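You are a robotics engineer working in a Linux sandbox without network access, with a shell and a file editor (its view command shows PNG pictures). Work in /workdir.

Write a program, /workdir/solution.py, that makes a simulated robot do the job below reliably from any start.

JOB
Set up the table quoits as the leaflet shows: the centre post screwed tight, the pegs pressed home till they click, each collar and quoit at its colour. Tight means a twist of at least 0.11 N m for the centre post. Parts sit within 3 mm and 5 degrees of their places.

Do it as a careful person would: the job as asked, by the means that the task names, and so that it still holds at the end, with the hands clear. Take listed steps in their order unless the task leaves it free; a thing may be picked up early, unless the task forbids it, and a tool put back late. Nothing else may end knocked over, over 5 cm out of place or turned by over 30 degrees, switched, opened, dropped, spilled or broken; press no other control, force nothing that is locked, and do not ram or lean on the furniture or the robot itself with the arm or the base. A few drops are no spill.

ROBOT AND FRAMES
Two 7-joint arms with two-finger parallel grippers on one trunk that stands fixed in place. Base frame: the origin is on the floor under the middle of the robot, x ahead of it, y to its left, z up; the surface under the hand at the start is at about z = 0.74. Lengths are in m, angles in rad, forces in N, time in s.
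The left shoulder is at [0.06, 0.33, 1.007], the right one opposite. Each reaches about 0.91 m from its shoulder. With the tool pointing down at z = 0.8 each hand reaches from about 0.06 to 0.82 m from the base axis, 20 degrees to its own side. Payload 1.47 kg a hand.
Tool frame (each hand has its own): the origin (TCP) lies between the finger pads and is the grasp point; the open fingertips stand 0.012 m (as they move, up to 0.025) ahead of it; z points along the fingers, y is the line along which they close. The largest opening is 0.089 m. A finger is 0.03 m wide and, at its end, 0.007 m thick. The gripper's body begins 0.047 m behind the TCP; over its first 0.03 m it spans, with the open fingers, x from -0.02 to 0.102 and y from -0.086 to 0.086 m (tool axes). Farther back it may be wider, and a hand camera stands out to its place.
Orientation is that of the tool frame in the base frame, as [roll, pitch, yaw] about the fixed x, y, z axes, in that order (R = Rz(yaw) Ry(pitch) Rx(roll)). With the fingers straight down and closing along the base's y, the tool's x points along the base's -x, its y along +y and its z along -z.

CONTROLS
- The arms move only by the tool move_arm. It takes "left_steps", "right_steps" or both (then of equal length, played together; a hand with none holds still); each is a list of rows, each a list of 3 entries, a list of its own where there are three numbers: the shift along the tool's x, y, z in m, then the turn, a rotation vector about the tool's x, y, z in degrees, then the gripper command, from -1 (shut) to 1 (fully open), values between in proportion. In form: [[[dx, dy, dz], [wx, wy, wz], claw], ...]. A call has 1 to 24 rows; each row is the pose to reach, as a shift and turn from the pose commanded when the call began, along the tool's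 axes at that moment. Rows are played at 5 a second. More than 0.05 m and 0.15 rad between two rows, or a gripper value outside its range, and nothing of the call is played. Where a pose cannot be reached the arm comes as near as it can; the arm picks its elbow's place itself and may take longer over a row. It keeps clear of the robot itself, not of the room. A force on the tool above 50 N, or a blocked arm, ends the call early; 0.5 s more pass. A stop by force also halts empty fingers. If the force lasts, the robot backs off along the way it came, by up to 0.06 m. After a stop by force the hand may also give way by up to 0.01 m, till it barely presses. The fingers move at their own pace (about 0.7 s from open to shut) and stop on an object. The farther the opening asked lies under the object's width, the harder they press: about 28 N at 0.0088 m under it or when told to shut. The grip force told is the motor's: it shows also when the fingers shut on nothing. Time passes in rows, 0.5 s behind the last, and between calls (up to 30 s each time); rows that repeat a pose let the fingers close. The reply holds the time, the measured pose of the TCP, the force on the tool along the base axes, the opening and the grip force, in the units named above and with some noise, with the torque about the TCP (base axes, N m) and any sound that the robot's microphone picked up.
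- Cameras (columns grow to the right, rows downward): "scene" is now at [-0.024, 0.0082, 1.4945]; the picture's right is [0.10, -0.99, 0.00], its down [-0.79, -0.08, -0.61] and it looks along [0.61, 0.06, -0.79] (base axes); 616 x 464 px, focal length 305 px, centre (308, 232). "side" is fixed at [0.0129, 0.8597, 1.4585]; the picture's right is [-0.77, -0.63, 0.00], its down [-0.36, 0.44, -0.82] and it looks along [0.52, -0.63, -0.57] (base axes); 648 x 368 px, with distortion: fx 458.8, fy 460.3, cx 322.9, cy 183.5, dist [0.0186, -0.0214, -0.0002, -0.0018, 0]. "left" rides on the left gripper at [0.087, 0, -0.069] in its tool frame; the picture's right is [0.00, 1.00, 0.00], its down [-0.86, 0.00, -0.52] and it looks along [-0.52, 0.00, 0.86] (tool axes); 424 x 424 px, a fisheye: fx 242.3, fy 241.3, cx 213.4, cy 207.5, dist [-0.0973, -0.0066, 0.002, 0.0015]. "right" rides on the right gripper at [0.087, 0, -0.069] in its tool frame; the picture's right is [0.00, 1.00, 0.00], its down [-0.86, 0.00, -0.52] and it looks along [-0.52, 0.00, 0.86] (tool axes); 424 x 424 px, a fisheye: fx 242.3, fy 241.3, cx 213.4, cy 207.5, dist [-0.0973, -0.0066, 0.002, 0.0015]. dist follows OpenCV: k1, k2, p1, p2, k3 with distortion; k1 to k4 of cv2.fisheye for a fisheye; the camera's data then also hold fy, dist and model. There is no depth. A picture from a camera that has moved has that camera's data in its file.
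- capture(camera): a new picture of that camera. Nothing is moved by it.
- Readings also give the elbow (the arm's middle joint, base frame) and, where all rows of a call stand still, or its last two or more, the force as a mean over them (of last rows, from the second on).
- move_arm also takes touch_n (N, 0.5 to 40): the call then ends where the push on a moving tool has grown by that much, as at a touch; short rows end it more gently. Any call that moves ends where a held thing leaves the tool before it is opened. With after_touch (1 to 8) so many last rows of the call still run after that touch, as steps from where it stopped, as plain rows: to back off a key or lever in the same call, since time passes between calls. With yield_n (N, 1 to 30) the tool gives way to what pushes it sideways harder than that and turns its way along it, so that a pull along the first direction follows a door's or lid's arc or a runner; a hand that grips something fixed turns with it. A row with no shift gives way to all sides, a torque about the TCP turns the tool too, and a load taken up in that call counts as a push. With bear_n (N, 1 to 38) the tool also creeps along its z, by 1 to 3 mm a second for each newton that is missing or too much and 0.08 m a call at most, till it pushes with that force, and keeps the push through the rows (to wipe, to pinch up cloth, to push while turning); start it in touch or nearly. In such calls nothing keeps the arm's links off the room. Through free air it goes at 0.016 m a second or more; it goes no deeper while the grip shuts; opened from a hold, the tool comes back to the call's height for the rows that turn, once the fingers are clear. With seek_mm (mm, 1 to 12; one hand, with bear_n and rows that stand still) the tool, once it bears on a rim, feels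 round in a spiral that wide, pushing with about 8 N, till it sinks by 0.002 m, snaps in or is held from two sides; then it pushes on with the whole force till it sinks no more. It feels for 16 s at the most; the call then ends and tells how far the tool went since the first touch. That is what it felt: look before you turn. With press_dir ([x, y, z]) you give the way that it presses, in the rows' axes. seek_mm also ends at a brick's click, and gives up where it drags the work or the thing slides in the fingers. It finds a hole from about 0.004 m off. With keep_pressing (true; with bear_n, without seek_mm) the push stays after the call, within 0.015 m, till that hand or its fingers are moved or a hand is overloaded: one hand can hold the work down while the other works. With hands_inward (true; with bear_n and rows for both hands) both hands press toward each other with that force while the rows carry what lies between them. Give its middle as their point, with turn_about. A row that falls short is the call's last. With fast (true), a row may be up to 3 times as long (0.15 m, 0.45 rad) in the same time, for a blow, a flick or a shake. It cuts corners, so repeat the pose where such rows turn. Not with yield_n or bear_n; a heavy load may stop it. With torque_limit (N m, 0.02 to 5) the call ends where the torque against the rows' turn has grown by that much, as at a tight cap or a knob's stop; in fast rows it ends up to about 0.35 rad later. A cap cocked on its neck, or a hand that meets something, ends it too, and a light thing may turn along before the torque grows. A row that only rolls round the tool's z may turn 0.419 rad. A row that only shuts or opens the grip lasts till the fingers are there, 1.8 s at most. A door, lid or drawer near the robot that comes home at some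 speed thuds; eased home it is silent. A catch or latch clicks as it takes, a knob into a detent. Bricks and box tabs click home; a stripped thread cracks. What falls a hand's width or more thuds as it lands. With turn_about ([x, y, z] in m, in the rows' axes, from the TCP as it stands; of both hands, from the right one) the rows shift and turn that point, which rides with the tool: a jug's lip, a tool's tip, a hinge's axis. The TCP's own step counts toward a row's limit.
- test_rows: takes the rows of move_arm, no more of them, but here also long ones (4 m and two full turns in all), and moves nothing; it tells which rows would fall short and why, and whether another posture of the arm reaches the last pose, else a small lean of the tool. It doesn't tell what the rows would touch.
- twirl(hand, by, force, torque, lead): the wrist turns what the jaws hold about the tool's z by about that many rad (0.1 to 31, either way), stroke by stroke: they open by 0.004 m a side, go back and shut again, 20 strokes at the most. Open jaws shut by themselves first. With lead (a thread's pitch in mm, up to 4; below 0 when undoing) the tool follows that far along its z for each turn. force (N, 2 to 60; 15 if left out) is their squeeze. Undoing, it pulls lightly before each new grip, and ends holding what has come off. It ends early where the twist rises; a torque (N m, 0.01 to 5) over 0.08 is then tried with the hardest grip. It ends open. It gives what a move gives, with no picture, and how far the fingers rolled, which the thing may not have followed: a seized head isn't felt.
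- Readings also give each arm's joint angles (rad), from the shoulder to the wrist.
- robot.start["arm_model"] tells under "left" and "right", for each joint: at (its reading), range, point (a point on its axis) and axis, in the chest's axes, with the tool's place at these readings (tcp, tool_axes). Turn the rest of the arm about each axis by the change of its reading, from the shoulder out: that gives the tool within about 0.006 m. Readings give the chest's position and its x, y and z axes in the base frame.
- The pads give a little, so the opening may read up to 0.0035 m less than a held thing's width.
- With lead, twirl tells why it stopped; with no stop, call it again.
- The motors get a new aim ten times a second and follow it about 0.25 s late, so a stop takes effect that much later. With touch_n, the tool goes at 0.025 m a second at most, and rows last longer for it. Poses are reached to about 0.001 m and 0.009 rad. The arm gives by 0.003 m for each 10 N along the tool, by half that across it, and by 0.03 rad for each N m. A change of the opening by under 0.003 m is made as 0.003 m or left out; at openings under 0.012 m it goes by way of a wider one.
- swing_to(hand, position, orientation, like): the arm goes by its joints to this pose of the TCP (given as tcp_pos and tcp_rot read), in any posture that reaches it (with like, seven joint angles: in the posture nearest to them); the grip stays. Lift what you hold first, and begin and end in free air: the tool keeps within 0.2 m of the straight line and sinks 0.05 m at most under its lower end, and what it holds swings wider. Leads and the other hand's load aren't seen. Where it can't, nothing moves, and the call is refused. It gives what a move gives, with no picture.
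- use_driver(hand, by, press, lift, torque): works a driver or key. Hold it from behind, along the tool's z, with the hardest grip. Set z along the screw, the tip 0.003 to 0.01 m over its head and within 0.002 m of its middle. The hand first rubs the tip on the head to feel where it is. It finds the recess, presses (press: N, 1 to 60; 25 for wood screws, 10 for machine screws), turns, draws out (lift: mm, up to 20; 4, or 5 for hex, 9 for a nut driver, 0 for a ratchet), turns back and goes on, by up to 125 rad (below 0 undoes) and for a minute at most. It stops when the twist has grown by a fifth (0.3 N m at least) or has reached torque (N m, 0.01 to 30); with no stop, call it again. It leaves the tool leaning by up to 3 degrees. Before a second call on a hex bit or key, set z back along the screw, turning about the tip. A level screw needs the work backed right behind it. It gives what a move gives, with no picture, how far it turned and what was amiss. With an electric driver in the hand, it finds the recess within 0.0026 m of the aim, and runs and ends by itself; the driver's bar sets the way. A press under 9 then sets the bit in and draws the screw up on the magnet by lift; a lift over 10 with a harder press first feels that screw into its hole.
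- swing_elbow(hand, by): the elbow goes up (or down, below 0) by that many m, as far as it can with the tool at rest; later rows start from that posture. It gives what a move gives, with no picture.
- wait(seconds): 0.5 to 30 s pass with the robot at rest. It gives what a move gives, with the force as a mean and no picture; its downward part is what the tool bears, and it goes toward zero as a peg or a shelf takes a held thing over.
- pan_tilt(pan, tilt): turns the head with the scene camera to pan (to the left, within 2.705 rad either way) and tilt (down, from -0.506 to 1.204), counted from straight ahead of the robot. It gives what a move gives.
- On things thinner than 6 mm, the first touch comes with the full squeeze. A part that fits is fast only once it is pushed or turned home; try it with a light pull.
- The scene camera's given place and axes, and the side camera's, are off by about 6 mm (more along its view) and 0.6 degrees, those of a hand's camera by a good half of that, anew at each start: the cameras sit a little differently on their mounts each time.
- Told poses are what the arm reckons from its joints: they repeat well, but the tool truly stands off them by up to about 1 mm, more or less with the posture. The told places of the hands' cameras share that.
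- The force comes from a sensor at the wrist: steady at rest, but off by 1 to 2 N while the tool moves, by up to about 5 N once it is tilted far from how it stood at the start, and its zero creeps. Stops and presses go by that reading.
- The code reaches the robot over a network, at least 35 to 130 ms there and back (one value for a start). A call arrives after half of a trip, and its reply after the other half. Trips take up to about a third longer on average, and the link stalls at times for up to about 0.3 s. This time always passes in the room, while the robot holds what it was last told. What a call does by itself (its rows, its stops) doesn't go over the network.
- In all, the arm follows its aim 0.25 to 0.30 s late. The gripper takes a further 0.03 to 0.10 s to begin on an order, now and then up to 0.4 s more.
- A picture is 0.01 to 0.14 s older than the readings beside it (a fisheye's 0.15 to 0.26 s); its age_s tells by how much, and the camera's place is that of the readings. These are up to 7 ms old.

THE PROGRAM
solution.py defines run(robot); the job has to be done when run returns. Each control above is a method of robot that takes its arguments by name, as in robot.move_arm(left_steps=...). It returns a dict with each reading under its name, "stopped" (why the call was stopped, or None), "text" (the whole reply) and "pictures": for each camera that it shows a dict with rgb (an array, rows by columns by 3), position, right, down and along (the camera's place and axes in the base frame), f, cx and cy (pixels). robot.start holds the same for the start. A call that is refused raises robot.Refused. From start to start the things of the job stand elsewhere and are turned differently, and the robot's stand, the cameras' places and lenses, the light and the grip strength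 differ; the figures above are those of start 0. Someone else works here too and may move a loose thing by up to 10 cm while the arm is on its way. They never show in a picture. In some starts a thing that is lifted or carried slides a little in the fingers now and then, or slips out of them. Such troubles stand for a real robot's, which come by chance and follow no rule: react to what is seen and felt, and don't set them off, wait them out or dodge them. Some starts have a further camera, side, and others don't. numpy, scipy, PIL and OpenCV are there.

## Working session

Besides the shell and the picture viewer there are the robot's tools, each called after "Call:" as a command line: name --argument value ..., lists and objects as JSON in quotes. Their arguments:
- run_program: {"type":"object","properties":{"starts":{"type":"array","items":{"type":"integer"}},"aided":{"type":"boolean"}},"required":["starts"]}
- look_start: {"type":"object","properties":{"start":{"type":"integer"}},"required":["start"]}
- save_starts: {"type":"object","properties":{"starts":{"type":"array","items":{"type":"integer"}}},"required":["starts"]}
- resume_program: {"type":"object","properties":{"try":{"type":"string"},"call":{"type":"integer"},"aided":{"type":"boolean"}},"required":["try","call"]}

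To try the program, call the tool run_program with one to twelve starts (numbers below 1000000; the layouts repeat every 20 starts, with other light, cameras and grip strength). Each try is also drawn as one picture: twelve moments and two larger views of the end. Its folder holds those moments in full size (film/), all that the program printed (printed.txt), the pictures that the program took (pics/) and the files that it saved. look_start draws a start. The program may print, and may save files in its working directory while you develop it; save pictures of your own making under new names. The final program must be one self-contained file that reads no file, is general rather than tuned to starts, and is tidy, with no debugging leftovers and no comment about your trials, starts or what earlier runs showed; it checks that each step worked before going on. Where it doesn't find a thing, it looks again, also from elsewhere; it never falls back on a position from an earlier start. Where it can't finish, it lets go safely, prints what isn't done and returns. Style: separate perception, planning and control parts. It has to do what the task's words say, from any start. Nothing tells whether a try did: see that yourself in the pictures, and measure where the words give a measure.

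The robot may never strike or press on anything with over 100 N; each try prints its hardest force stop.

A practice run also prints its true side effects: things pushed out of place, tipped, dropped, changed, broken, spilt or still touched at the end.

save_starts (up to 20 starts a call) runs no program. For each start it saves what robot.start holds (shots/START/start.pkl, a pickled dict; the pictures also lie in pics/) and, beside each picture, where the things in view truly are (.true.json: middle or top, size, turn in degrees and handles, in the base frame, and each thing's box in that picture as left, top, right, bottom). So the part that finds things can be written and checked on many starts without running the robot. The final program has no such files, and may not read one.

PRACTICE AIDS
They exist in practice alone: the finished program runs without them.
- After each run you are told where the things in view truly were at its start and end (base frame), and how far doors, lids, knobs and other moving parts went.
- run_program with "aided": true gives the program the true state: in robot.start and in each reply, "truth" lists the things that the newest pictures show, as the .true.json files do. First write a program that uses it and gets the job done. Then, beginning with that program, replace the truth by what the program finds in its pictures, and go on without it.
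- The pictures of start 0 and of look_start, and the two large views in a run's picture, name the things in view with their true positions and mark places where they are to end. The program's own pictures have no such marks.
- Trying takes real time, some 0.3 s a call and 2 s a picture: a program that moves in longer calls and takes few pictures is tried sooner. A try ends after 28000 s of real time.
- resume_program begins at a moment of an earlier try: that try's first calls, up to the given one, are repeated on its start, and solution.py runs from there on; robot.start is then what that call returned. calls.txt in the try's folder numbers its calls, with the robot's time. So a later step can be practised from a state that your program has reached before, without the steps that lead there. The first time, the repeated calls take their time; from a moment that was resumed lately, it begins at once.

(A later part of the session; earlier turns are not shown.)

View /workdir/runs/055_start157/film.png

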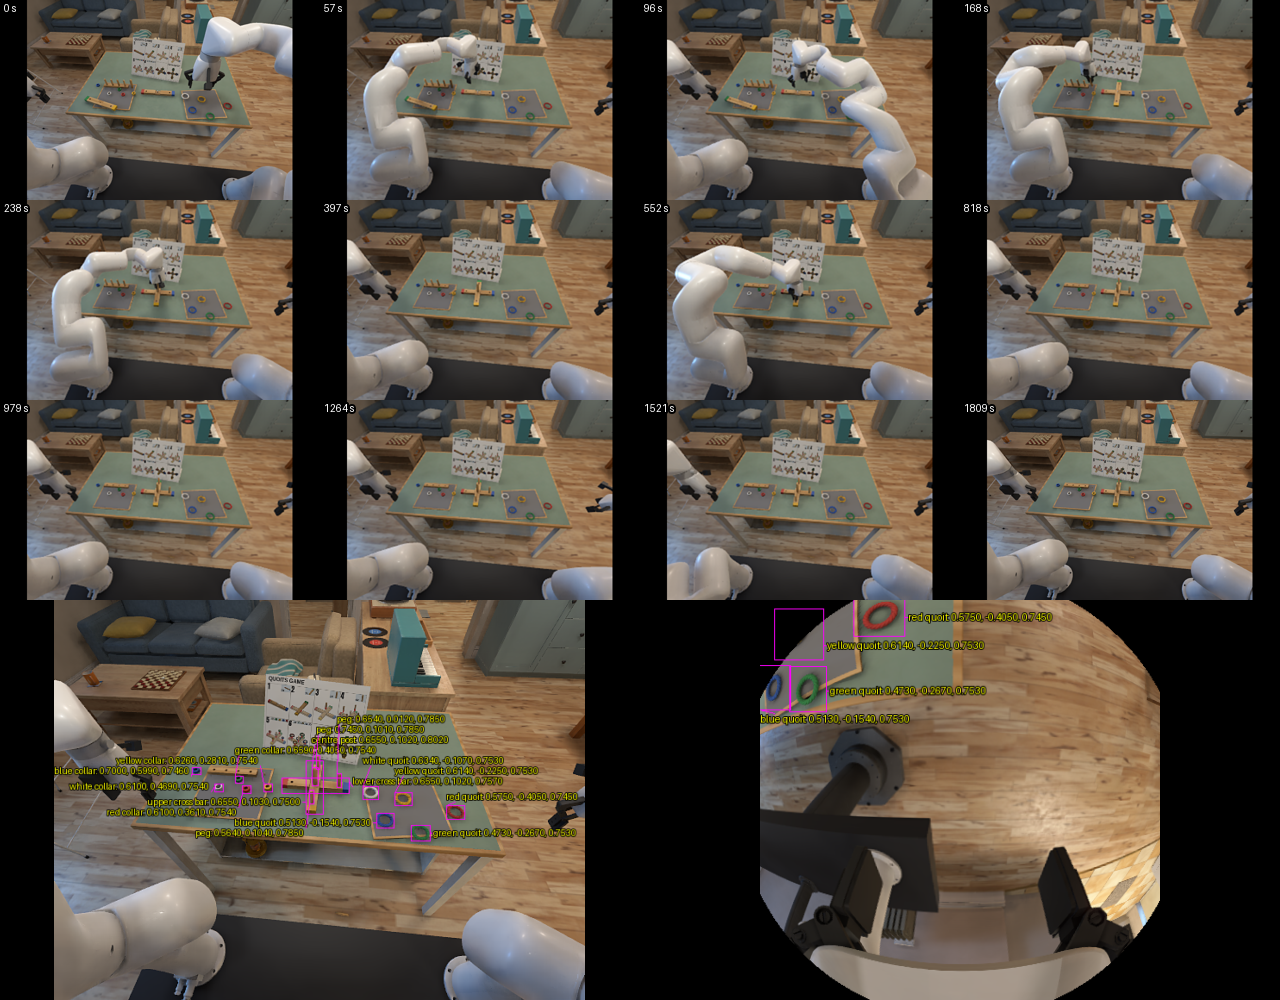

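```bash
cd /workdir; ls; ls old | tail -5; wc -l src/*; cat build.sh; cmp solution.py old/final_052.py && echo same
```

```text
base.py
build.sh
cache
cal0.py
cal_left0.npy
cal_right0.npy
cams0.pkl
chk.py
col.py
dbg.py
debug.py
dev.py
ed.py
ev.py
fe.py
geo.py
lib.py
mk.py
mkprobe.sh
mks.py
mks2.py
mont.py
old
pics
probe_drop.py
probe_show.py
probe_state.py
probe_t.py
pv.py
replay.py
runs
shots
solution.py
src
start0
surv
t1.py
tab.py
tr.sh
v.py
src_027
src_031
src_036
src_041
src_052
   149 src/00_head.py
   184 src/10_shapes.py
   372 src/20_vision.py
   311 src/30_scene.py
   366 src/40_plan.py
   226 src/50_control.py
   252 src/55_skills.py
   299 src/60_job.py
  2159 total
#!/bin/bash
# ./build.sh lib | dev | final
cd /workdir; cat src/[0-9]*.py > lib.py; cat lib.py debug.py > dbg.py
[ "$1" = dev ] && cp dbg.py solution.py; [ "$1" = final ] && cp lib.py solution.py
python3 -c "import lib, dbg"
same
```

```bash
cd /workdir; cat src/60_job.py
```

```text
# ----------------------------------------------------------------------------
# The job
# ----------------------------------------------------------------------------

ATTEMPTS = 9
STROKE = 4.6                       # how far the wrist turns the post at a time
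# Where the foot of a peg is tried round its seat, the nearest places first.
DABS = np.vstack([circle(0.0018 * ring, count=max(6 * ring, 1)) for ring in range(4)])


class Job(Handler):
    def height_over_seat(self, arm):
        return arm.held_pose[2, 3] - self.scene.target(arm.part)[2, 3]

    def overhead(self, part):
        """How high over its seat a part clears everything."""
        return OVERHEAD - underside(part.shape, self.scene.target(part))

    def relay(self, part):
        """Put a part down where a hand can take it on to its seat; else clear away what is beside it, or drag it."""
        scene, lying_at = self.scene, part.pose
        for rough in (False, True):
            for place in resting_places(scene, part) if can_be_taken(scene, part, rough) else []:
                def choose(hands):
                    return transfer(scene, part, place, hands, rough)

                part.pose = place
                onward = transfer(scene, part, scene.target(part))
                part.pose = lying_at
                if onward and choose(HANDS):
                    arm = self.fetch(part, choose)
                    return arm and self.put_down(arm, place)
        other = in_the_way(scene, part)
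        if other is None or any(can_be_taken(scene, part, rough) for rough in (False, True)):
            return self.drag(part)
        self.relay(other)

    def take(self, part):
        """The arm that holds a part so that it can bring it to its seat."""
        def choose(hands):
            return transfer(self.scene, part, self.scene.target(part), hands)

        for arm in self.arms.values():
            ready = arm.part is part and placing(self.scene, part, arm.hand, arm.on_part, self.scene.target(part))
            if arm.part is not None and (not ready or arm.misses > (1 if isinstance(part.shape, Stick) else 0)):
                self.put_aside(arm)
        for _ in range(6):
            if part.pose is None:
                raise Setback("the %s is not in sight" % part.name)
            if part.held:
                return self.holder(part)
            if choose(HANDS):
                self.fetch(part, choose)
            else:
                self.relay(part)
        raise Setback("the %s does not come to hand" % part.name)

    def lower(self, arm, goal, entered):
        """Lower the held part until it is at most so high above its seat; feel round where it meets a rim."""
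        arm.feel(shifted(goal, -0.001 * UP), 4)
        for radius_mm in (4, 8):
            if self.height_over_seat(arm) > entered:
                arm.seek(radius_mm, 8)
        if self.height_over_seat(arm) > entered:
            arm.misses += 1
            raise Setback("the %s did not go in" % arm.part.name)

    def leave(self, arm):
        """Let go of a part at its seat, and look whether it has stayed there."""
        part = arm.part
        part.placings += 1
        arm.ease()
        arm.release(arm.opening + 0.012)
        self.scene.book(part, True)
        self.withdraw(arm)
        view = arm.look()
        if not self.scene.track_cross([view]):
            raise Setback("the cross is not where it was")
        self.scene.check_seat(part, [view])
        if part.pose is None:
            raise Setback("the %s does not seem to be at its place" % part.name)

    def lay_upper_bar(self, part):
        arm = self.take(part)
        self.lower(arm, self.hover(arm, (0.08, 0.031)), 0.003)
        self.leave(arm)

    def stand_post(self, part):
        arm = self.take(part)
        self.lower(arm, self.hover(arm, (0.07, 0.022)), 0.008)
        self.leave(arm)

    def run_down(self, arm):
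        """Turn the post with the fingers, bearing down on it so that the cross stays put; True once it gets stiff."""
        arm.set_opening(0.0)
        if abs(arm.opening - POST.width) > 0.005:
            self.scene.book(self.scene.post, False)
            raise Setback("the fingers did not meet the centre post")
        arm.bear(10)
        stiff = arm.roll(STROKE, torque_limit=0.08)
        arm.ease()
        arm.set_opening(0.034)
        return stiff

    def tighten(self, arm, start, push):
        """Turn the post under the palm, which bears more twist than the fingers; gives the twist that it stands."""
        unloaded = arm.reading("torque")[2]
        if not arm.feel(shifted(start, -0.04 * UP), 3):
            raise Setback("the palm did not meet the centre post")
        arm.bear(push)
        arm.roll(STROKE - 0.5, torque_limit=1.7 * TIGHT)
        arm.bear(push)
        twists = [0.0, 0.0]
        while len(twists) < 9 and min(twists[-2:]) < 2 * TIGHT:
            arm.step(roll=0.05)
            twists.append(arm.reading("torque")[2] - unloaded)
        arm.ease()
        return np.median(twists[-3:])

    def screw_post(self, post):
        arm = min(self.arms.values(), key=lambda arm: strain(arm.hand, post.pose @ hand_on(POST, 0.0, 0.0)))
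        heading = bearing(arm.hand, post.pose[:3, 3]) + STROKE / 2
        on_post = hand_on(POST, heading, 0.0)
        arm.asked = 0.04
        self.travel(arm, shifted(on_post, post.pose[:3, 3] + 0.05 * UP))
        if not self.scene.track_cross([arm.look()]):
            raise Setback("the cross is not where it was")
        start = shifted(on_post, post.pose[:3, 3])

        def return_stroke():
            if arm.pose[2, 3] < start[2, 3] - 0.01:
                self.rise(arm, 0.008)
            arm.roll(arm.coordinates[3] - heading)
            arm.move(start)

        arm.move(shifted(start, 0.03 * UP))
        if arm.feel(start, 4):
            raise Setback("the fingers touched something above the centre post")
        for _ in range(5):
            stiff = self.run_down(arm)
            return_stroke()
            if stiff:
                break
        for push in (28, 28, 32, 36, 36, 36, 36, 36):
            post.fast = self.tighten(arm, start, push) > 1.6 * TIGHT
            if post.fast:
                return self.withdraw(arm)
            return_stroke()
        raise Setback("the centre post does not get tight")

    def press(self, arm, deepest):
        """Push straight down until there is a click; True if there was one."""
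        clicks = self.link.clicks
        for _ in range(24):
            if self.link.clicks > clicks or arm.force[2] > 38.5 or arm.pose[2, 3] < deepest:
                break
            arm.lean_in(0.003)
        arm.ease()
        return self.link.clicks > clicks

    def gauge(self, arm, goal):
        """Touch the cross beside the hole to learn just how high the held peg's foot is; gives the corrected goal."""
        scene, level = self.scene, shifted(goal, TENON * UP)
        outward = 0.014 * unit((scene.target(arm.part) - scene.cross.pose)[:3, 3] * (1, 1, 0))
        aside = max(outward, -outward, key=lambda by: clearance(shifted(level, by), 0.02, scene.spheres(arm.part)))
        arm.move(shifted(arm.aim, aside))
        if not arm.feel(shifted(goal, aside - 0.006 * UP), 4):
            arm.misses += 1
            raise Setback("the %s did not meet the cross" % arm.part.name)
        error = (self.height_over_seat(arm) - TENON) * UP
        arm.on_part = inverse(shifted(arm.held_pose, -error)) @ arm.pose
        self.rise(arm, 0.005)
        return shifted(goal, error)

    def find_hole(self, arm, goal):
        """Dab the held peg on the cross until it sinks in; rubbing would drag the cross and swing the peg."""
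        clicks, unloaded = self.link.clicks, arm.force[2]
        for offset in DABS:
            above = shifted(goal, offset + (TENON + 0.005) * UP)
            arm.move(above)
            arm.trim(above)
            arm.feel(shifted(goal, offset - 0.001 * UP), 4)
            if self.link.clicks > clicks or self.height_over_seat(arm) < TENON - 0.002:
                return
        if not arm.is_held_back(unloaded):
            arm.misses += 1
            raise Setback("the %s did not go in" % arm.part.name)

    def insert_peg(self, peg):
        """The camera hardly tells how far a peg has sunk between the pads, so it stays high until it is gauged."""
        arm = self.take(peg)
        goal = self.gauge(arm, self.hover(arm, (self.overhead(peg), TENON + 0.036)))
        clicks = self.link.clicks
        self.find_hole(arm, goal)
        peg.fast = self.link.clicks > clicks or self.press(arm, goal[2, 3] - 0.004)
        self.leave(arm)

    def press_home(self, peg):
        """Press on the top of a peg with the shut fingertips. One that is low and stands the full push is home too."""
        way = fingertip_pose(self.scene, peg, apply(peg.pose, (0, 0, PEG.height / 2)))
        if way is None:
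            raise Setback("no hand gets to the top of the %s" % peg.name)
        hand, goal = way
        arm = self.arms[hand]
        arm.asked = 0.0
        self.travel(arm, shifted(goal, 0.025 * UP))
        if not arm.feel(shifted(goal, -0.003 * UP), 3):
            self.scene.book(peg, False)
            raise Setback("the fingertips did not meet the %s" % peg.name)
        peg.fast = self.press(arm, goal[2, 3] - 0.004) or arm.pose[2, 3] < goal[2, 3] + TENON / 2
        self.withdraw(arm)
        if not peg.fast:
            raise Setback("the %s does not go home" % peg.name)

    def thread_ring(self, ring):
        arm = self.take(ring)
        goal = self.hover(arm, (self.overhead(ring),))
        if isinstance(ring.shape, Quoit):
            arm.move(shifted(goal, 0.02 * UP))
            arm.trim(shifted(goal, 0.02 * UP))
        self.lower(arm, goal, 0.04)
        self.leave(arm)

    def to_do(self):
        """What is left of the leaflet's steps, in their order, as (words, action, part)."""
        scene = self.scene
        steps = [(scene.upper.seated, "lay the %s", self.lay_upper_bar, scene.upper),
                 (scene.post.seated, "stand the %s on the cross", self.stand_post, scene.post),
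                 (scene.post.fast, "screw the %s tight", self.screw_post, scene.post)]
        for peg in scene.pegs:
            steps += [(peg.seated, "put in the %s", self.insert_peg, peg),
                      (peg.fast, "press home the %s", self.press_home, peg)]
        steps += [(ring.seated, "put on the %s", self.thread_ring, ring) for ring in scene.collars + scene.quoits]
        return [(words % part.name, action, part) for done, words, action, part in steps if not done]

    def recover(self, part):
        """After a setback: take the hands up and see how things stand."""
        if part in self.scene.loose() and part.pose is not None:
            self.scene.mirages.append(part.pose)
        for arm in self.arms.values():
            arm.ease()
            if arm.part is None and arm.asked == 0:
                arm.set_opening(arm.opening + 0.012)
            self.withdraw(arm)
            self.park(arm)
        if not (part.held and self.look_for_cross(self.holder(part))):
            self.survey(part)

    def next_step(self):
        return (self.to_do() or [("inspect the set", None, self.scene.cross)])[0]

    def work(self):
        """Do the steps; after a setback, look round and take up the first one that is not done."""
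        attempts, troubled = collections.Counter(), False
        while True:
            words, action, part = self.next_step()
            attempts[words] += 1
            if attempts[words] > ATTEMPTS:
                raise Setback("%d attempts to %s have failed" % (ATTEMPTS, words))
            try:
                if troubled:
                    self.recover(part)
                    troubled = False
                    words, action, part = self.next_step()
                if action:
                    action(part)
                elif self.inspect():
                    return
            except Setback as setback:
                print("Setback while trying to %s: %s." % (words, setback))
                troubled = True

    def finish(self):
        """Lay down whatever is still held, and take the hands away."""
        for arm in sorted(self.arms.values(), key=lambda arm: arm.part is None):
            for _ in range(3):
                try:
                    arm.ease()
                    self.withdraw(arm)
                    if arm.part is not None:
                        self.put_aside(arm)
                    self.park(arm)
                    break
                except Setback as setback:
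                    print("Setback while taking the %s hand away: %s." % (arm.hand, setback))


def run(robot):
    job = Job(robot)
    try:
        job.get_bearings()
        job.work()
    except Exception as reason:
        print("Stopped: %s." % reason)
    job.finish()
    left = [words for words, _, _ in job.to_do()]
    print("Not done: %s." % "; ".join(left) if left else "The table quoits are set up.")
```

```bash
cd /workdir; cat src/55_skills.py src/50_control.py
```

```text
# ----------------------------------------------------------------------------
# Control: looking round, fetching and carrying
# ----------------------------------------------------------------------------

# Where the cameras look, as (x, y, heading, tilt). The slanting views show the sticks clear of their rack.
DOWN, SLANT = CAMERA_TILT, CAMERA_TILT + 0.26
SURVEY = {"right": [(0.56, -0.38, 1.0, DOWN), (0.56, -0.1, -0.7, DOWN)],
          "left": [(0.6, 0.57, -0.7, DOWN), (0.52, 0.45, -0.9, SLANT), (0.62, 0.37, -1.0, DOWN),
                   (0.52, 0.3, 1.0, SLANT), (0.56, 0.13, 0.7, DOWN)]}
WIDER_SURVEY = {"right": [(0.48, -0.52, 0.7, DOWN), (0.7, -0.45, 0.7, DOWN), (0.68, -0.2, -0.7, DOWN),
                          (0.5, -0.25, -0.9, SLANT), (0.5, 0.0, -0.6, SLANT)],
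                "left": [(0.48, 0.7, -0.6, DOWN), (0.72, 0.66, -0.4, DOWN), (0.76, 0.45, -0.5, DOWN),
                         (0.66, 0.22, 0.7, DOWN), (0.45, 0.35, 1.1, DOWN)]}
# How a camera looks at the lower bar, as (height, heading from the shoulder's line, tilt).
CALIBRATION = [(0.96, 1.6, 0.0), (0.96, 0.8, DOWN), (0.95, 0.0, 0.0), (0.96, -1.6, 0.0), (0.99, -2.4, 0.0)]
PARKED_JOINTS = (-0.59, -0.4, 0.0, 2.3, 0.0, 1.23, -0.59)


class Handler:
    """Both arms at the table, and what they know of it."""

    def __init__(self, robot):
        self.link = Link(robot)
        self.arms = {hand: Arm(self.link, hand) for hand in HANDS}
        self.scene = Scene()

    def _go(self, arm, pose):
        arm.follow(route(arm.hand, arm.coordinates, pose, arm.opening, self.scene.spheres(arm.part), arm.load))

    def park(self, arm):
        pose = hand_pose((0.36, 1.6 * SHOULDER[arm.hand][1], 1.0), 0.0)
        if distance(arm.pose, pose) > 0.02:
            self._go(arm, pose)
            arm.unwind(PARKED_JOINTS)

    def travel(self, arm, pose):
        """Take a hand over everything to a pose, with the other one out of the way."""
        for other in self.arms.values():
            if other is not arm:
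                self.park(other)
        if arm.wound_up:
            self.park(arm)
        self._go(arm, pose)

    def rise(self, arm, height):
        arm.move(within_reach(arm.hand, shifted(arm.pose, height * UP)))

    def holder(self, part):
        return next((arm for arm in self.arms.values() if arm.part is part), None)

    def look_at(self, arm, point, height, heading, tilt):
        """A view of a point; None where the hand cannot go."""
        pose = viewpoint(self.scene, arm.hand, np.asarray(point), height, heading, tilt)
        if pose is None:
            return None
        if arm.part is None:
            arm.asked = FULL_OPENING
        self.travel(arm, pose)
        return arm.look()

    def overview(self, spots):
        views = [self.look_at(self.arms[hand], (x, y, TABLE), 1.04, heading, tilt)
                 for hand in spots for x, y, heading, tilt in spots[hand]]
        return [view for view in views if view]

    def calibrate(self, arm):
        """Learn how a hand's camera sits from views of the lower bar all round."""
        for _ in range(3):
            middle = self.scene.cross.pose[:3, 3]
            views = [self.look_at(arm, middle, height, bearing(arm.hand, middle) + heading, tilt)
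                     for height, heading, tilt in CALIBRATION]
            views = [view for view in views if view]
            if len(views) >= 3:
                mount, pose, match = calibrate(views, self.scene.cross.shape, self.scene.cross.pose)
                if match > 0.6:
                    arm.camera.mount = mount
                    self.scene.move_cross(pose)
                    return
            self.look_for_cross(arm)
        raise Setback("the %s camera's views of the lower bar do not agree" % arm.hand)

    def get_bearings(self):
        """Find the leaflet, the trays and the lower bar, calibrate the cameras, and find the parts."""
        for arm in self.arms.values():
            self.park(arm)
        views = self.overview(SURVEY)
        if not self.scene.find_cross(Plan(views)):
            views += self.overview(WIDER_SURVEY)
            if not self.scene.find_cross(Plan(views)):
                raise Setback("the lower bar is not in sight")
        self.scene.read_surroundings(Plan(views))
        for arm in self.arms.values():
            self.calibrate(arm)
        plan = Plan(views)
        self.scene.read_surroundings(plan)
        self.scene.find_parts(plan)

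    def survey(self, part):
        """Find the cross and the parts anew; look from more places if the one that is wanted is in doubt."""
        scene, views = self.scene, []
        if not scene.post.seated:
            scene.book(scene.upper, False)
        for spots in (SURVEY, WIDER_SURVEY):
            views += self.overview(spots)
            plan = Plan(views)
            found = scene.find_cross(plan)
            if found:
                scene.read_surroundings(plan)
                scene.review(views, slack=0.0015)
                scene.find_parts(plan, last_look=spots is WIDER_SURVEY)
                if part.pose is not None and part.trust > 0.55:
                    return
        if not found:
            raise Setback("the cross is not in sight")

    def look_for_cross(self, arm):
        """Find the cross anew with one hand; False if it is not in sight."""
        views = []
        for x, y, heading in ((0.62, 0.05, 0.0), (0.55, -0.05, -0.6), (0.55, 0.15, 0.6)):
            views += self.overview({arm.hand: [(x, y, bearing(arm.hand, np.array([x, y, 0])) + heading, 0.3)]})
            if views and self.scene.find_cross(Plan(views)):
                return True
        return False

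    def inspect(self):
        """Look at the cross from all round; True if every part is at its seat."""
        middle, views = self.scene.cross.pose[:3, 3], []
        for hand, arm in self.arms.items():
            views += [self.look_at(arm, middle, 1.0, bearing(hand, middle) + heading, 0.15) for heading in (-1.3, 1.3)]
        views = [view for view in views if view]
        if len(views) < 2 or not self.scene.track_cross(views):
            raise Setback("the cross is not where it was")
        self.scene.review(views)
        return not self.scene.loose()

    def _track(self, arm, part):
        if not self.scene.track(part, arm.look()):
            raise Setback("the %s is not where it was" % part.name)

    def fetch(self, part, choose):
        """Pick a part up by the grasp that choose(hands) gives, and lift it.

        Gives the arm, or None where a closer look at the part calls for another plan.
        """
        def hover(height):
            return within_reach(arm.hand, shifted(part.pose @ grasp.on_part, height * UP))

        grasp = choose(HANDS)
        arm = self.arms[grasp.hand]
        arm.asked = FULL_OPENING
        high = OVERHEAD - lowest_point(part.pose @ grasp.on_part, grasp.opening, NO_SPHERES)
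        self.travel(arm, hover(max(high, 0.07)))
        self._track(arm, part)
        grasp = choose([arm.hand])
        if grasp is None:
            return None
        arm.set_opening(grasp.opening)
        self.travel(arm, hover(0.03))
        self._track(arm, part)
        goal = part.pose @ grasp.on_part
        if not np.allclose(goal[:3, :3], arm.pose[:3, :3], atol=0.3):
            return None
        arm.move(hover(0.022))
        part.missed.append(goal)
        if arm.feel(goal, 4):
            if arm.pose[2, 3] > goal[2, 3] + 0.003:
                raise Setback("the fingers touched something above the %s" % part.name)
            arm.step(0.001 * UP)
        arm.grip(part)
        arm.move(shifted(arm.pose, 0.02 * UP))
        part.missed.pop()
        self.check_grip(arm, arm.look())
        return arm

    def check_grip(self, arm, view):
        arm.on_part = inverse(fit_held(arm.part.shape, arm.held_pose, view)) @ arm.pose

    def hover(self, arm, heights):
        """Bring the held part down to each height above its seat, looking at it and at the cross every time.

        Gives the hand's pose for letting go.
        """
        part, scene = arm.part, self.scene
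        way = placing(scene, part, arm.hand, arm.on_part, scene.target(part))
        if way is None:
            raise Setback("the %s hand cannot bring the %s to its place" % (arm.hand, part.name))

        def goal(height):
            return shifted(scene.target(part) @ frame(turn=way.spin * UP) @ arm.on_part, height * UP)

        for height in heights:
            if height == heights[0]:
                self.travel(arm, within_reach(arm.hand, goal(height)))
            else:
                arm.move(goal(height + way.drop))
            view = arm.look()
            self.check_grip(arm, view)
            if not scene.track_cross([view]):
                raise Setback("the cross is not where it was")
            arm.trim(goal(height + way.drop * (height != heights[0])))
        return goal(way.drop)

    def let_go(self, arm):
        """Open the fingers and take them up clear of everything."""
        arm.release(arm.opening + 0.012)
        self.withdraw(arm)

    def withdraw(self, arm):
        height = OVERHEAD - lowest_point(arm.pose, arm.opening, arm.load)
        if height > 0:
            self.rise(arm, height)

    def put_down(self, arm, place):
        """Lay the held part on the table at a pose."""
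        part = arm.part
        way = placing(self.scene, part, arm.hand, arm.on_part, place)
        if way is None:
            raise Setback("the %s hand cannot put the %s down" % (arm.hand, part.name))
        goal = place @ frame(turn=way.spin * UP) @ arm.on_part
        self.travel(arm, shifted(goal, 0.03 * UP))
        arm.feel(shifted(goal, -0.008 * UP), 4)
        self.let_go(arm)
        part.pose = place

    def drag(self, part):
        """Draw a flat part into the open with the shut fingertips, and look where it has got to."""
        way = None if isinstance(part.shape, Stick) or is_on_side(part.pose) else dragging(self.scene, part)
        if way is None:
            raise Setback("no hand can take the %s" % part.name)
        hand, goal, shift = way
        arm = self.arms[hand]
        arm.asked = 0.0
        self.travel(arm, shifted(goal, 0.025 * UP))
        hooked = isinstance(part.shape, Quoit)
        touched = arm.feel(goal if hooked else shifted(goal, -0.003 * UP), 3)
        if arm.pose[2, 3] > goal[2, 3] + 0.004:
            raise Setback("the fingertips touched something above the %s" % part.name)
        if touched and not hooked:
            arm.bear(6)
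        arm.feel(shifted(arm.aim, shift), 12)
        arm.ease()
        self.withdraw(arm)
        self.survey(part)

    def put_aside(self, arm):
        """Lay the held part on any free piece of the table."""
        for place in resting_places(self.scene, arm.part):
            if placing(self.scene, arm.part, arm.hand, arm.on_part, place):
                return self.put_down(arm, place)
        raise Setback("there is no room to put the %s down" % arm.part.name)


# ----------------------------------------------------------------------------
# Control: one arm with its hand and camera
# ----------------------------------------------------------------------------

class Link:
    """The robot, its latest readings, and how many clicks it has heard."""

    def __init__(self, robot):
        self.robot = robot
        self.readings = robot.start
        self.clicks = 0

    def call(self, control, **arguments):
        try:
            reply = getattr(self.robot, control)(**arguments)
        except self.robot.Refused as refusal:
            raise Setback("%s was refused: %s" % (control, refusal))
        if "left_tcp_pos" in reply:
            self.readings = reply
        for line in reply["text"].splitlines():
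            self.clicks += line.startswith("heard") and ("snap" in line or "click" in line)
        return reply


class Arm:
    def __init__(self, link, hand):
        self.link, self.hand = link, hand
        self.camera = Camera()
        self.aim = self.pose           # the commanded pose, which the robot does not tell
        self.asked = self.opening
        self.part = None
        self.on_part = None            # the hand's pose in the frame of the held part
        self.misses = 0                # how often that part has failed to go in with this grip

    def reading(self, name):
        return np.array(self.link.readings["%s_%s" % (self.hand, name)])

    @property
    def pose(self):
        pose = frame(self.reading("tcp_pos"))
        pose[:3, :3] = Rotation.from_euler("xyz", self.reading("tcp_rot")).as_matrix()
        return pose

    @property
    def opening(self):
        return float(self.reading("gripper_width"))

    @property
    def force(self):
        return self.reading("force")

    @property
    def coordinates(self):
        wrist = self.reading("joint angles")[6] * (1 if self.hand == "left" else -1)
        return coordinates(self.aim, bearing(self.hand, self.aim[:3, 3]) + wrist)

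    @property
    def wound_up(self):
        """Whether the shoulder has turned round behind the upper arm, where its range soon ends."""
        return abs(self.reading("joint angles")[2]) > np.pi / 2

    @property
    def held_pose(self):
        return self.pose @ inverse(self.on_part)

    @property
    def load(self):
        """The spheres of the held part in the tool frame."""
        return carried(inverse(self.on_part), self.part.shape.spheres) if self.part else NO_SPHERES

    def _play(self, rows, **options):
        """Play rows of (shift, turn) in the tool's axes; gives why the call stopped, or None."""
        claw = float(np.clip(2 * self.asked / FULL_OPENING - 1, -1, 1))
        steps = [[[float(v) for v in shift], [float(v) for v in np.degrees(turn)], claw] for shift, turn in rows]
        stopped = self.link.call("move_arm", **{self.hand + "_steps": steps}, **options)["stopped"]
        self.aim = self.pose if stopped else self.aim @ frame(*rows[-1])
        if self.part is not None:
            self.part.pose = self.held_pose
            if self.opening < span(self.part.shape, self.on_part) - 0.008:
                lost, _ = self.part, self.forget_part()
                lost.pose = None
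                raise Setback("the %s left the fingers" % lost.name)
        return stopped

    def _rows(self, poses):
        steps = [inverse(self.aim) @ pose for pose in poses]
        return [(step[:3, 3], Rotation.from_matrix(step[:3, :3]).as_rotvec()) for step in steps]

    def forget_part(self):
        if self.part is not None:
            self.part.held, self.part.views = False, []
        self.part, self.on_part, self.misses = None, None, 0

    def _sweep(self, waypoints):
        stride = 0.025 if self.part else 0.04
        poses, here = [], self.coordinates
        for there in waypoints:
            rows = max(np.linalg.norm((there - here)[:3]) / stride, np.linalg.norm((there - here)[3:]) / 0.125)
            if rows > 0.02 or there is waypoints[-1]:
                # The first and the last row of a stretch are half as long as the others.
                count = max(int(np.ceil(rows)), 1)
                shares = np.minimum((np.arange(count + 1) + 0.5) / count, 1)
                poses += [from_coordinates(here + share * (there - here)) for share in shares]
                here = there
        poses += poses[-1:] * 2
        for first in range(0, len(poses), 24):
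            stopped = self._play(self._rows(poses[first:first + 24]))
            if stopped:
                raise Setback("the %s arm was stopped: %s" % (self.hand, stopped))

    def follow(self, waypoints):
        """Go through free air by waypoints given as coordinates, and come to rest."""
        for remaining in (waypoints, waypoints[-1:]):
            self._sweep(remaining)
            off = inverse(self.aim) @ self.pose
            shift, turn = off[:3, 3], Rotation.from_matrix(off[:3, :3]).as_rotvec()
            if np.linalg.norm(shift) < 0.003 and np.linalg.norm(turn) < 0.03:
                self.aim = self.aim @ frame(0.25 * shift, 0.25 * turn)
                return
            self.aim = self.pose
        if np.linalg.norm(shift) > 0.015 or np.linalg.norm(turn) > 0.1:
            raise Setback("the %s arm fell short by %.3f m" % (self.hand, np.linalg.norm(shift)))

    def move(self, pose):
        self.follow([coordinates(pose, self.coordinates[3])])

    def trim(self, pose):
        """Come as near to a pose close by as the joints' steps allow."""
        for _ in range(3):
            error = pose[:3, 3] - self.pose[:3, 3]
            turn = Rotation.from_matrix(pose[:3, :3] @ self.pose[:3, :3].T).magnitude()
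            if np.linalg.norm(error[:2]) < 0.0005 and abs(error[2]) < 0.002 and turn < 0.012:
                return
            self.move(pose)

    def feel(self, pose, force):
        """Go slowly to a pose; True where something was touched on the way."""
        here, there = self.coordinates, coordinates(pose, self.coordinates[3])
        rows = max(np.linalg.norm((there - here)[:3]) / 0.004, abs(there - here)[3:].max() / 0.05)
        count = int(np.clip(rows, 1, 21)) + 1
        poses = [from_coordinates(values) for values in np.linspace(here, there, count + 1)[1:]]
        return self._play(self._rows(poses + poses[-1:] * 2), touch_n=force) is not None

    def step(self, shift=(0, 0, 0), roll=0.0):
        """A small step of the commanded pose, also under load; the forces are read at rest after it."""
        self._play([(self.aim[:3, :3].T @ shift, (0, 0, roll))] * 3)

    def _downward(self):
        return [float(v) for v in self.aim[:3, :3].T @ -UP]

    def seek(self, radius_mm, force):
        """Bear down and feel round for a hole."""
        self._play([((0, 0, 0), (0, 0, 0))] * 5, bear_n=force, seek_mm=radius_mm, press_dir=self._downward())
        self.aim = self.pose

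    def roll(self, angle, **options):
        """Turn the tool about its own axis; True where the twist ended the turn."""
        count = int(np.ceil(abs(angle) / (0.2 if "torque_limit" in options else 0.4)))
        return self._play([((0, 0, 0), (0, 0, angle * i / count)) for i in range(1, count + 1)], **options) is not None

    def unwind(self, joints):
        """Bring the arm back near these joint angles, with the hand ending where it is."""
        if abs(self.reading("joint angles") - joints).max() > 0.45:
            with contextlib.suppress(Setback):
                self.link.call("swing_to", hand=self.hand, like=list(joints), position=self.reading("tcp_pos").tolist(),
                               orientation=self.reading("tcp_rot").tolist())
            self.aim = self.pose

    def set_opening(self, opening):
        self.asked = min(opening, FULL_OPENING)
        self._play([((0, 0, 0), (0, 0, 0))])

    def lean_in(self, depth):
        """Aim deeper under load. The arm then gives outward, which a step toward the shoulder makes up for."""
        inward = unit((SHOULDER[self.hand] - self.pose[:3, 3]) * (1, 1, 0))
        self.step(depth * (0.3 * inward - UP) + np.clip(0.0003 * self.force * (1, 1, 0), -0.002, 0.002))

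    def bear(self, force):
        """Push straight down with about that force."""
        for _ in range(12):
            missing = force - self.force[2]
            if abs(missing) < 2:
                break
            self.lean_in(np.clip(0.0007 * missing, -0.008, 0.006))

    def ease(self):
        """Take a push back."""
        for _ in range(8):
            if self.force[2] < 2:
                break
            self.lean_in(-min(0.0007 * self.force[2], 0.008))
        self.aim = self.pose

    def is_held_back(self, unloaded):
        """Try the held part with a light pull, given the upward force read in free air; if it is caught, go back."""
        self.ease()
        self.step(0.006 * UP)
        caught = self.force[2] < unloaded - 1.0
        if caught:
            self.step(-0.006 * UP)
        return caught

    def grip(self, part):
        """Shut the fingers on a part. They centre it, and square it up unless they have caught it by its corners."""
        self.set_opening(0.0)
        held = inverse(self.pose) @ part.pose
        width = span(part.shape, inverse(held))
        if not -0.005 < self.opening - width < 0.003 + overhang(part.shape, inverse(held)):
            raise Setback("the fingers shut to %.4f m on the %s" % (self.opening, part.name))
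        if width == part.shape.width and self.opening < width + 0.0015:
            axis = unit(held[:3, 2] * (1, 0, 1))
            across = np.array([0.0, np.sign(held[1, 1]) if isinstance(part.shape, Bar) else 1.0, 0.0])
            held[:3, :3] = np.column_stack([np.cross(across, axis), across, axis])
        held[1, 3] = 0.0
        self.part, self.on_part, part.held = part, inverse(held), True
        part.pose = self.held_pose

    def release(self, opening):
        self.forget_part()
        self.set_opening(opening)

    def look(self):
        picture = self.link.call("capture", camera=self.hand)["pictures"][self.hand]
        return View(picture, self.camera, self.pose, self.opening)
```

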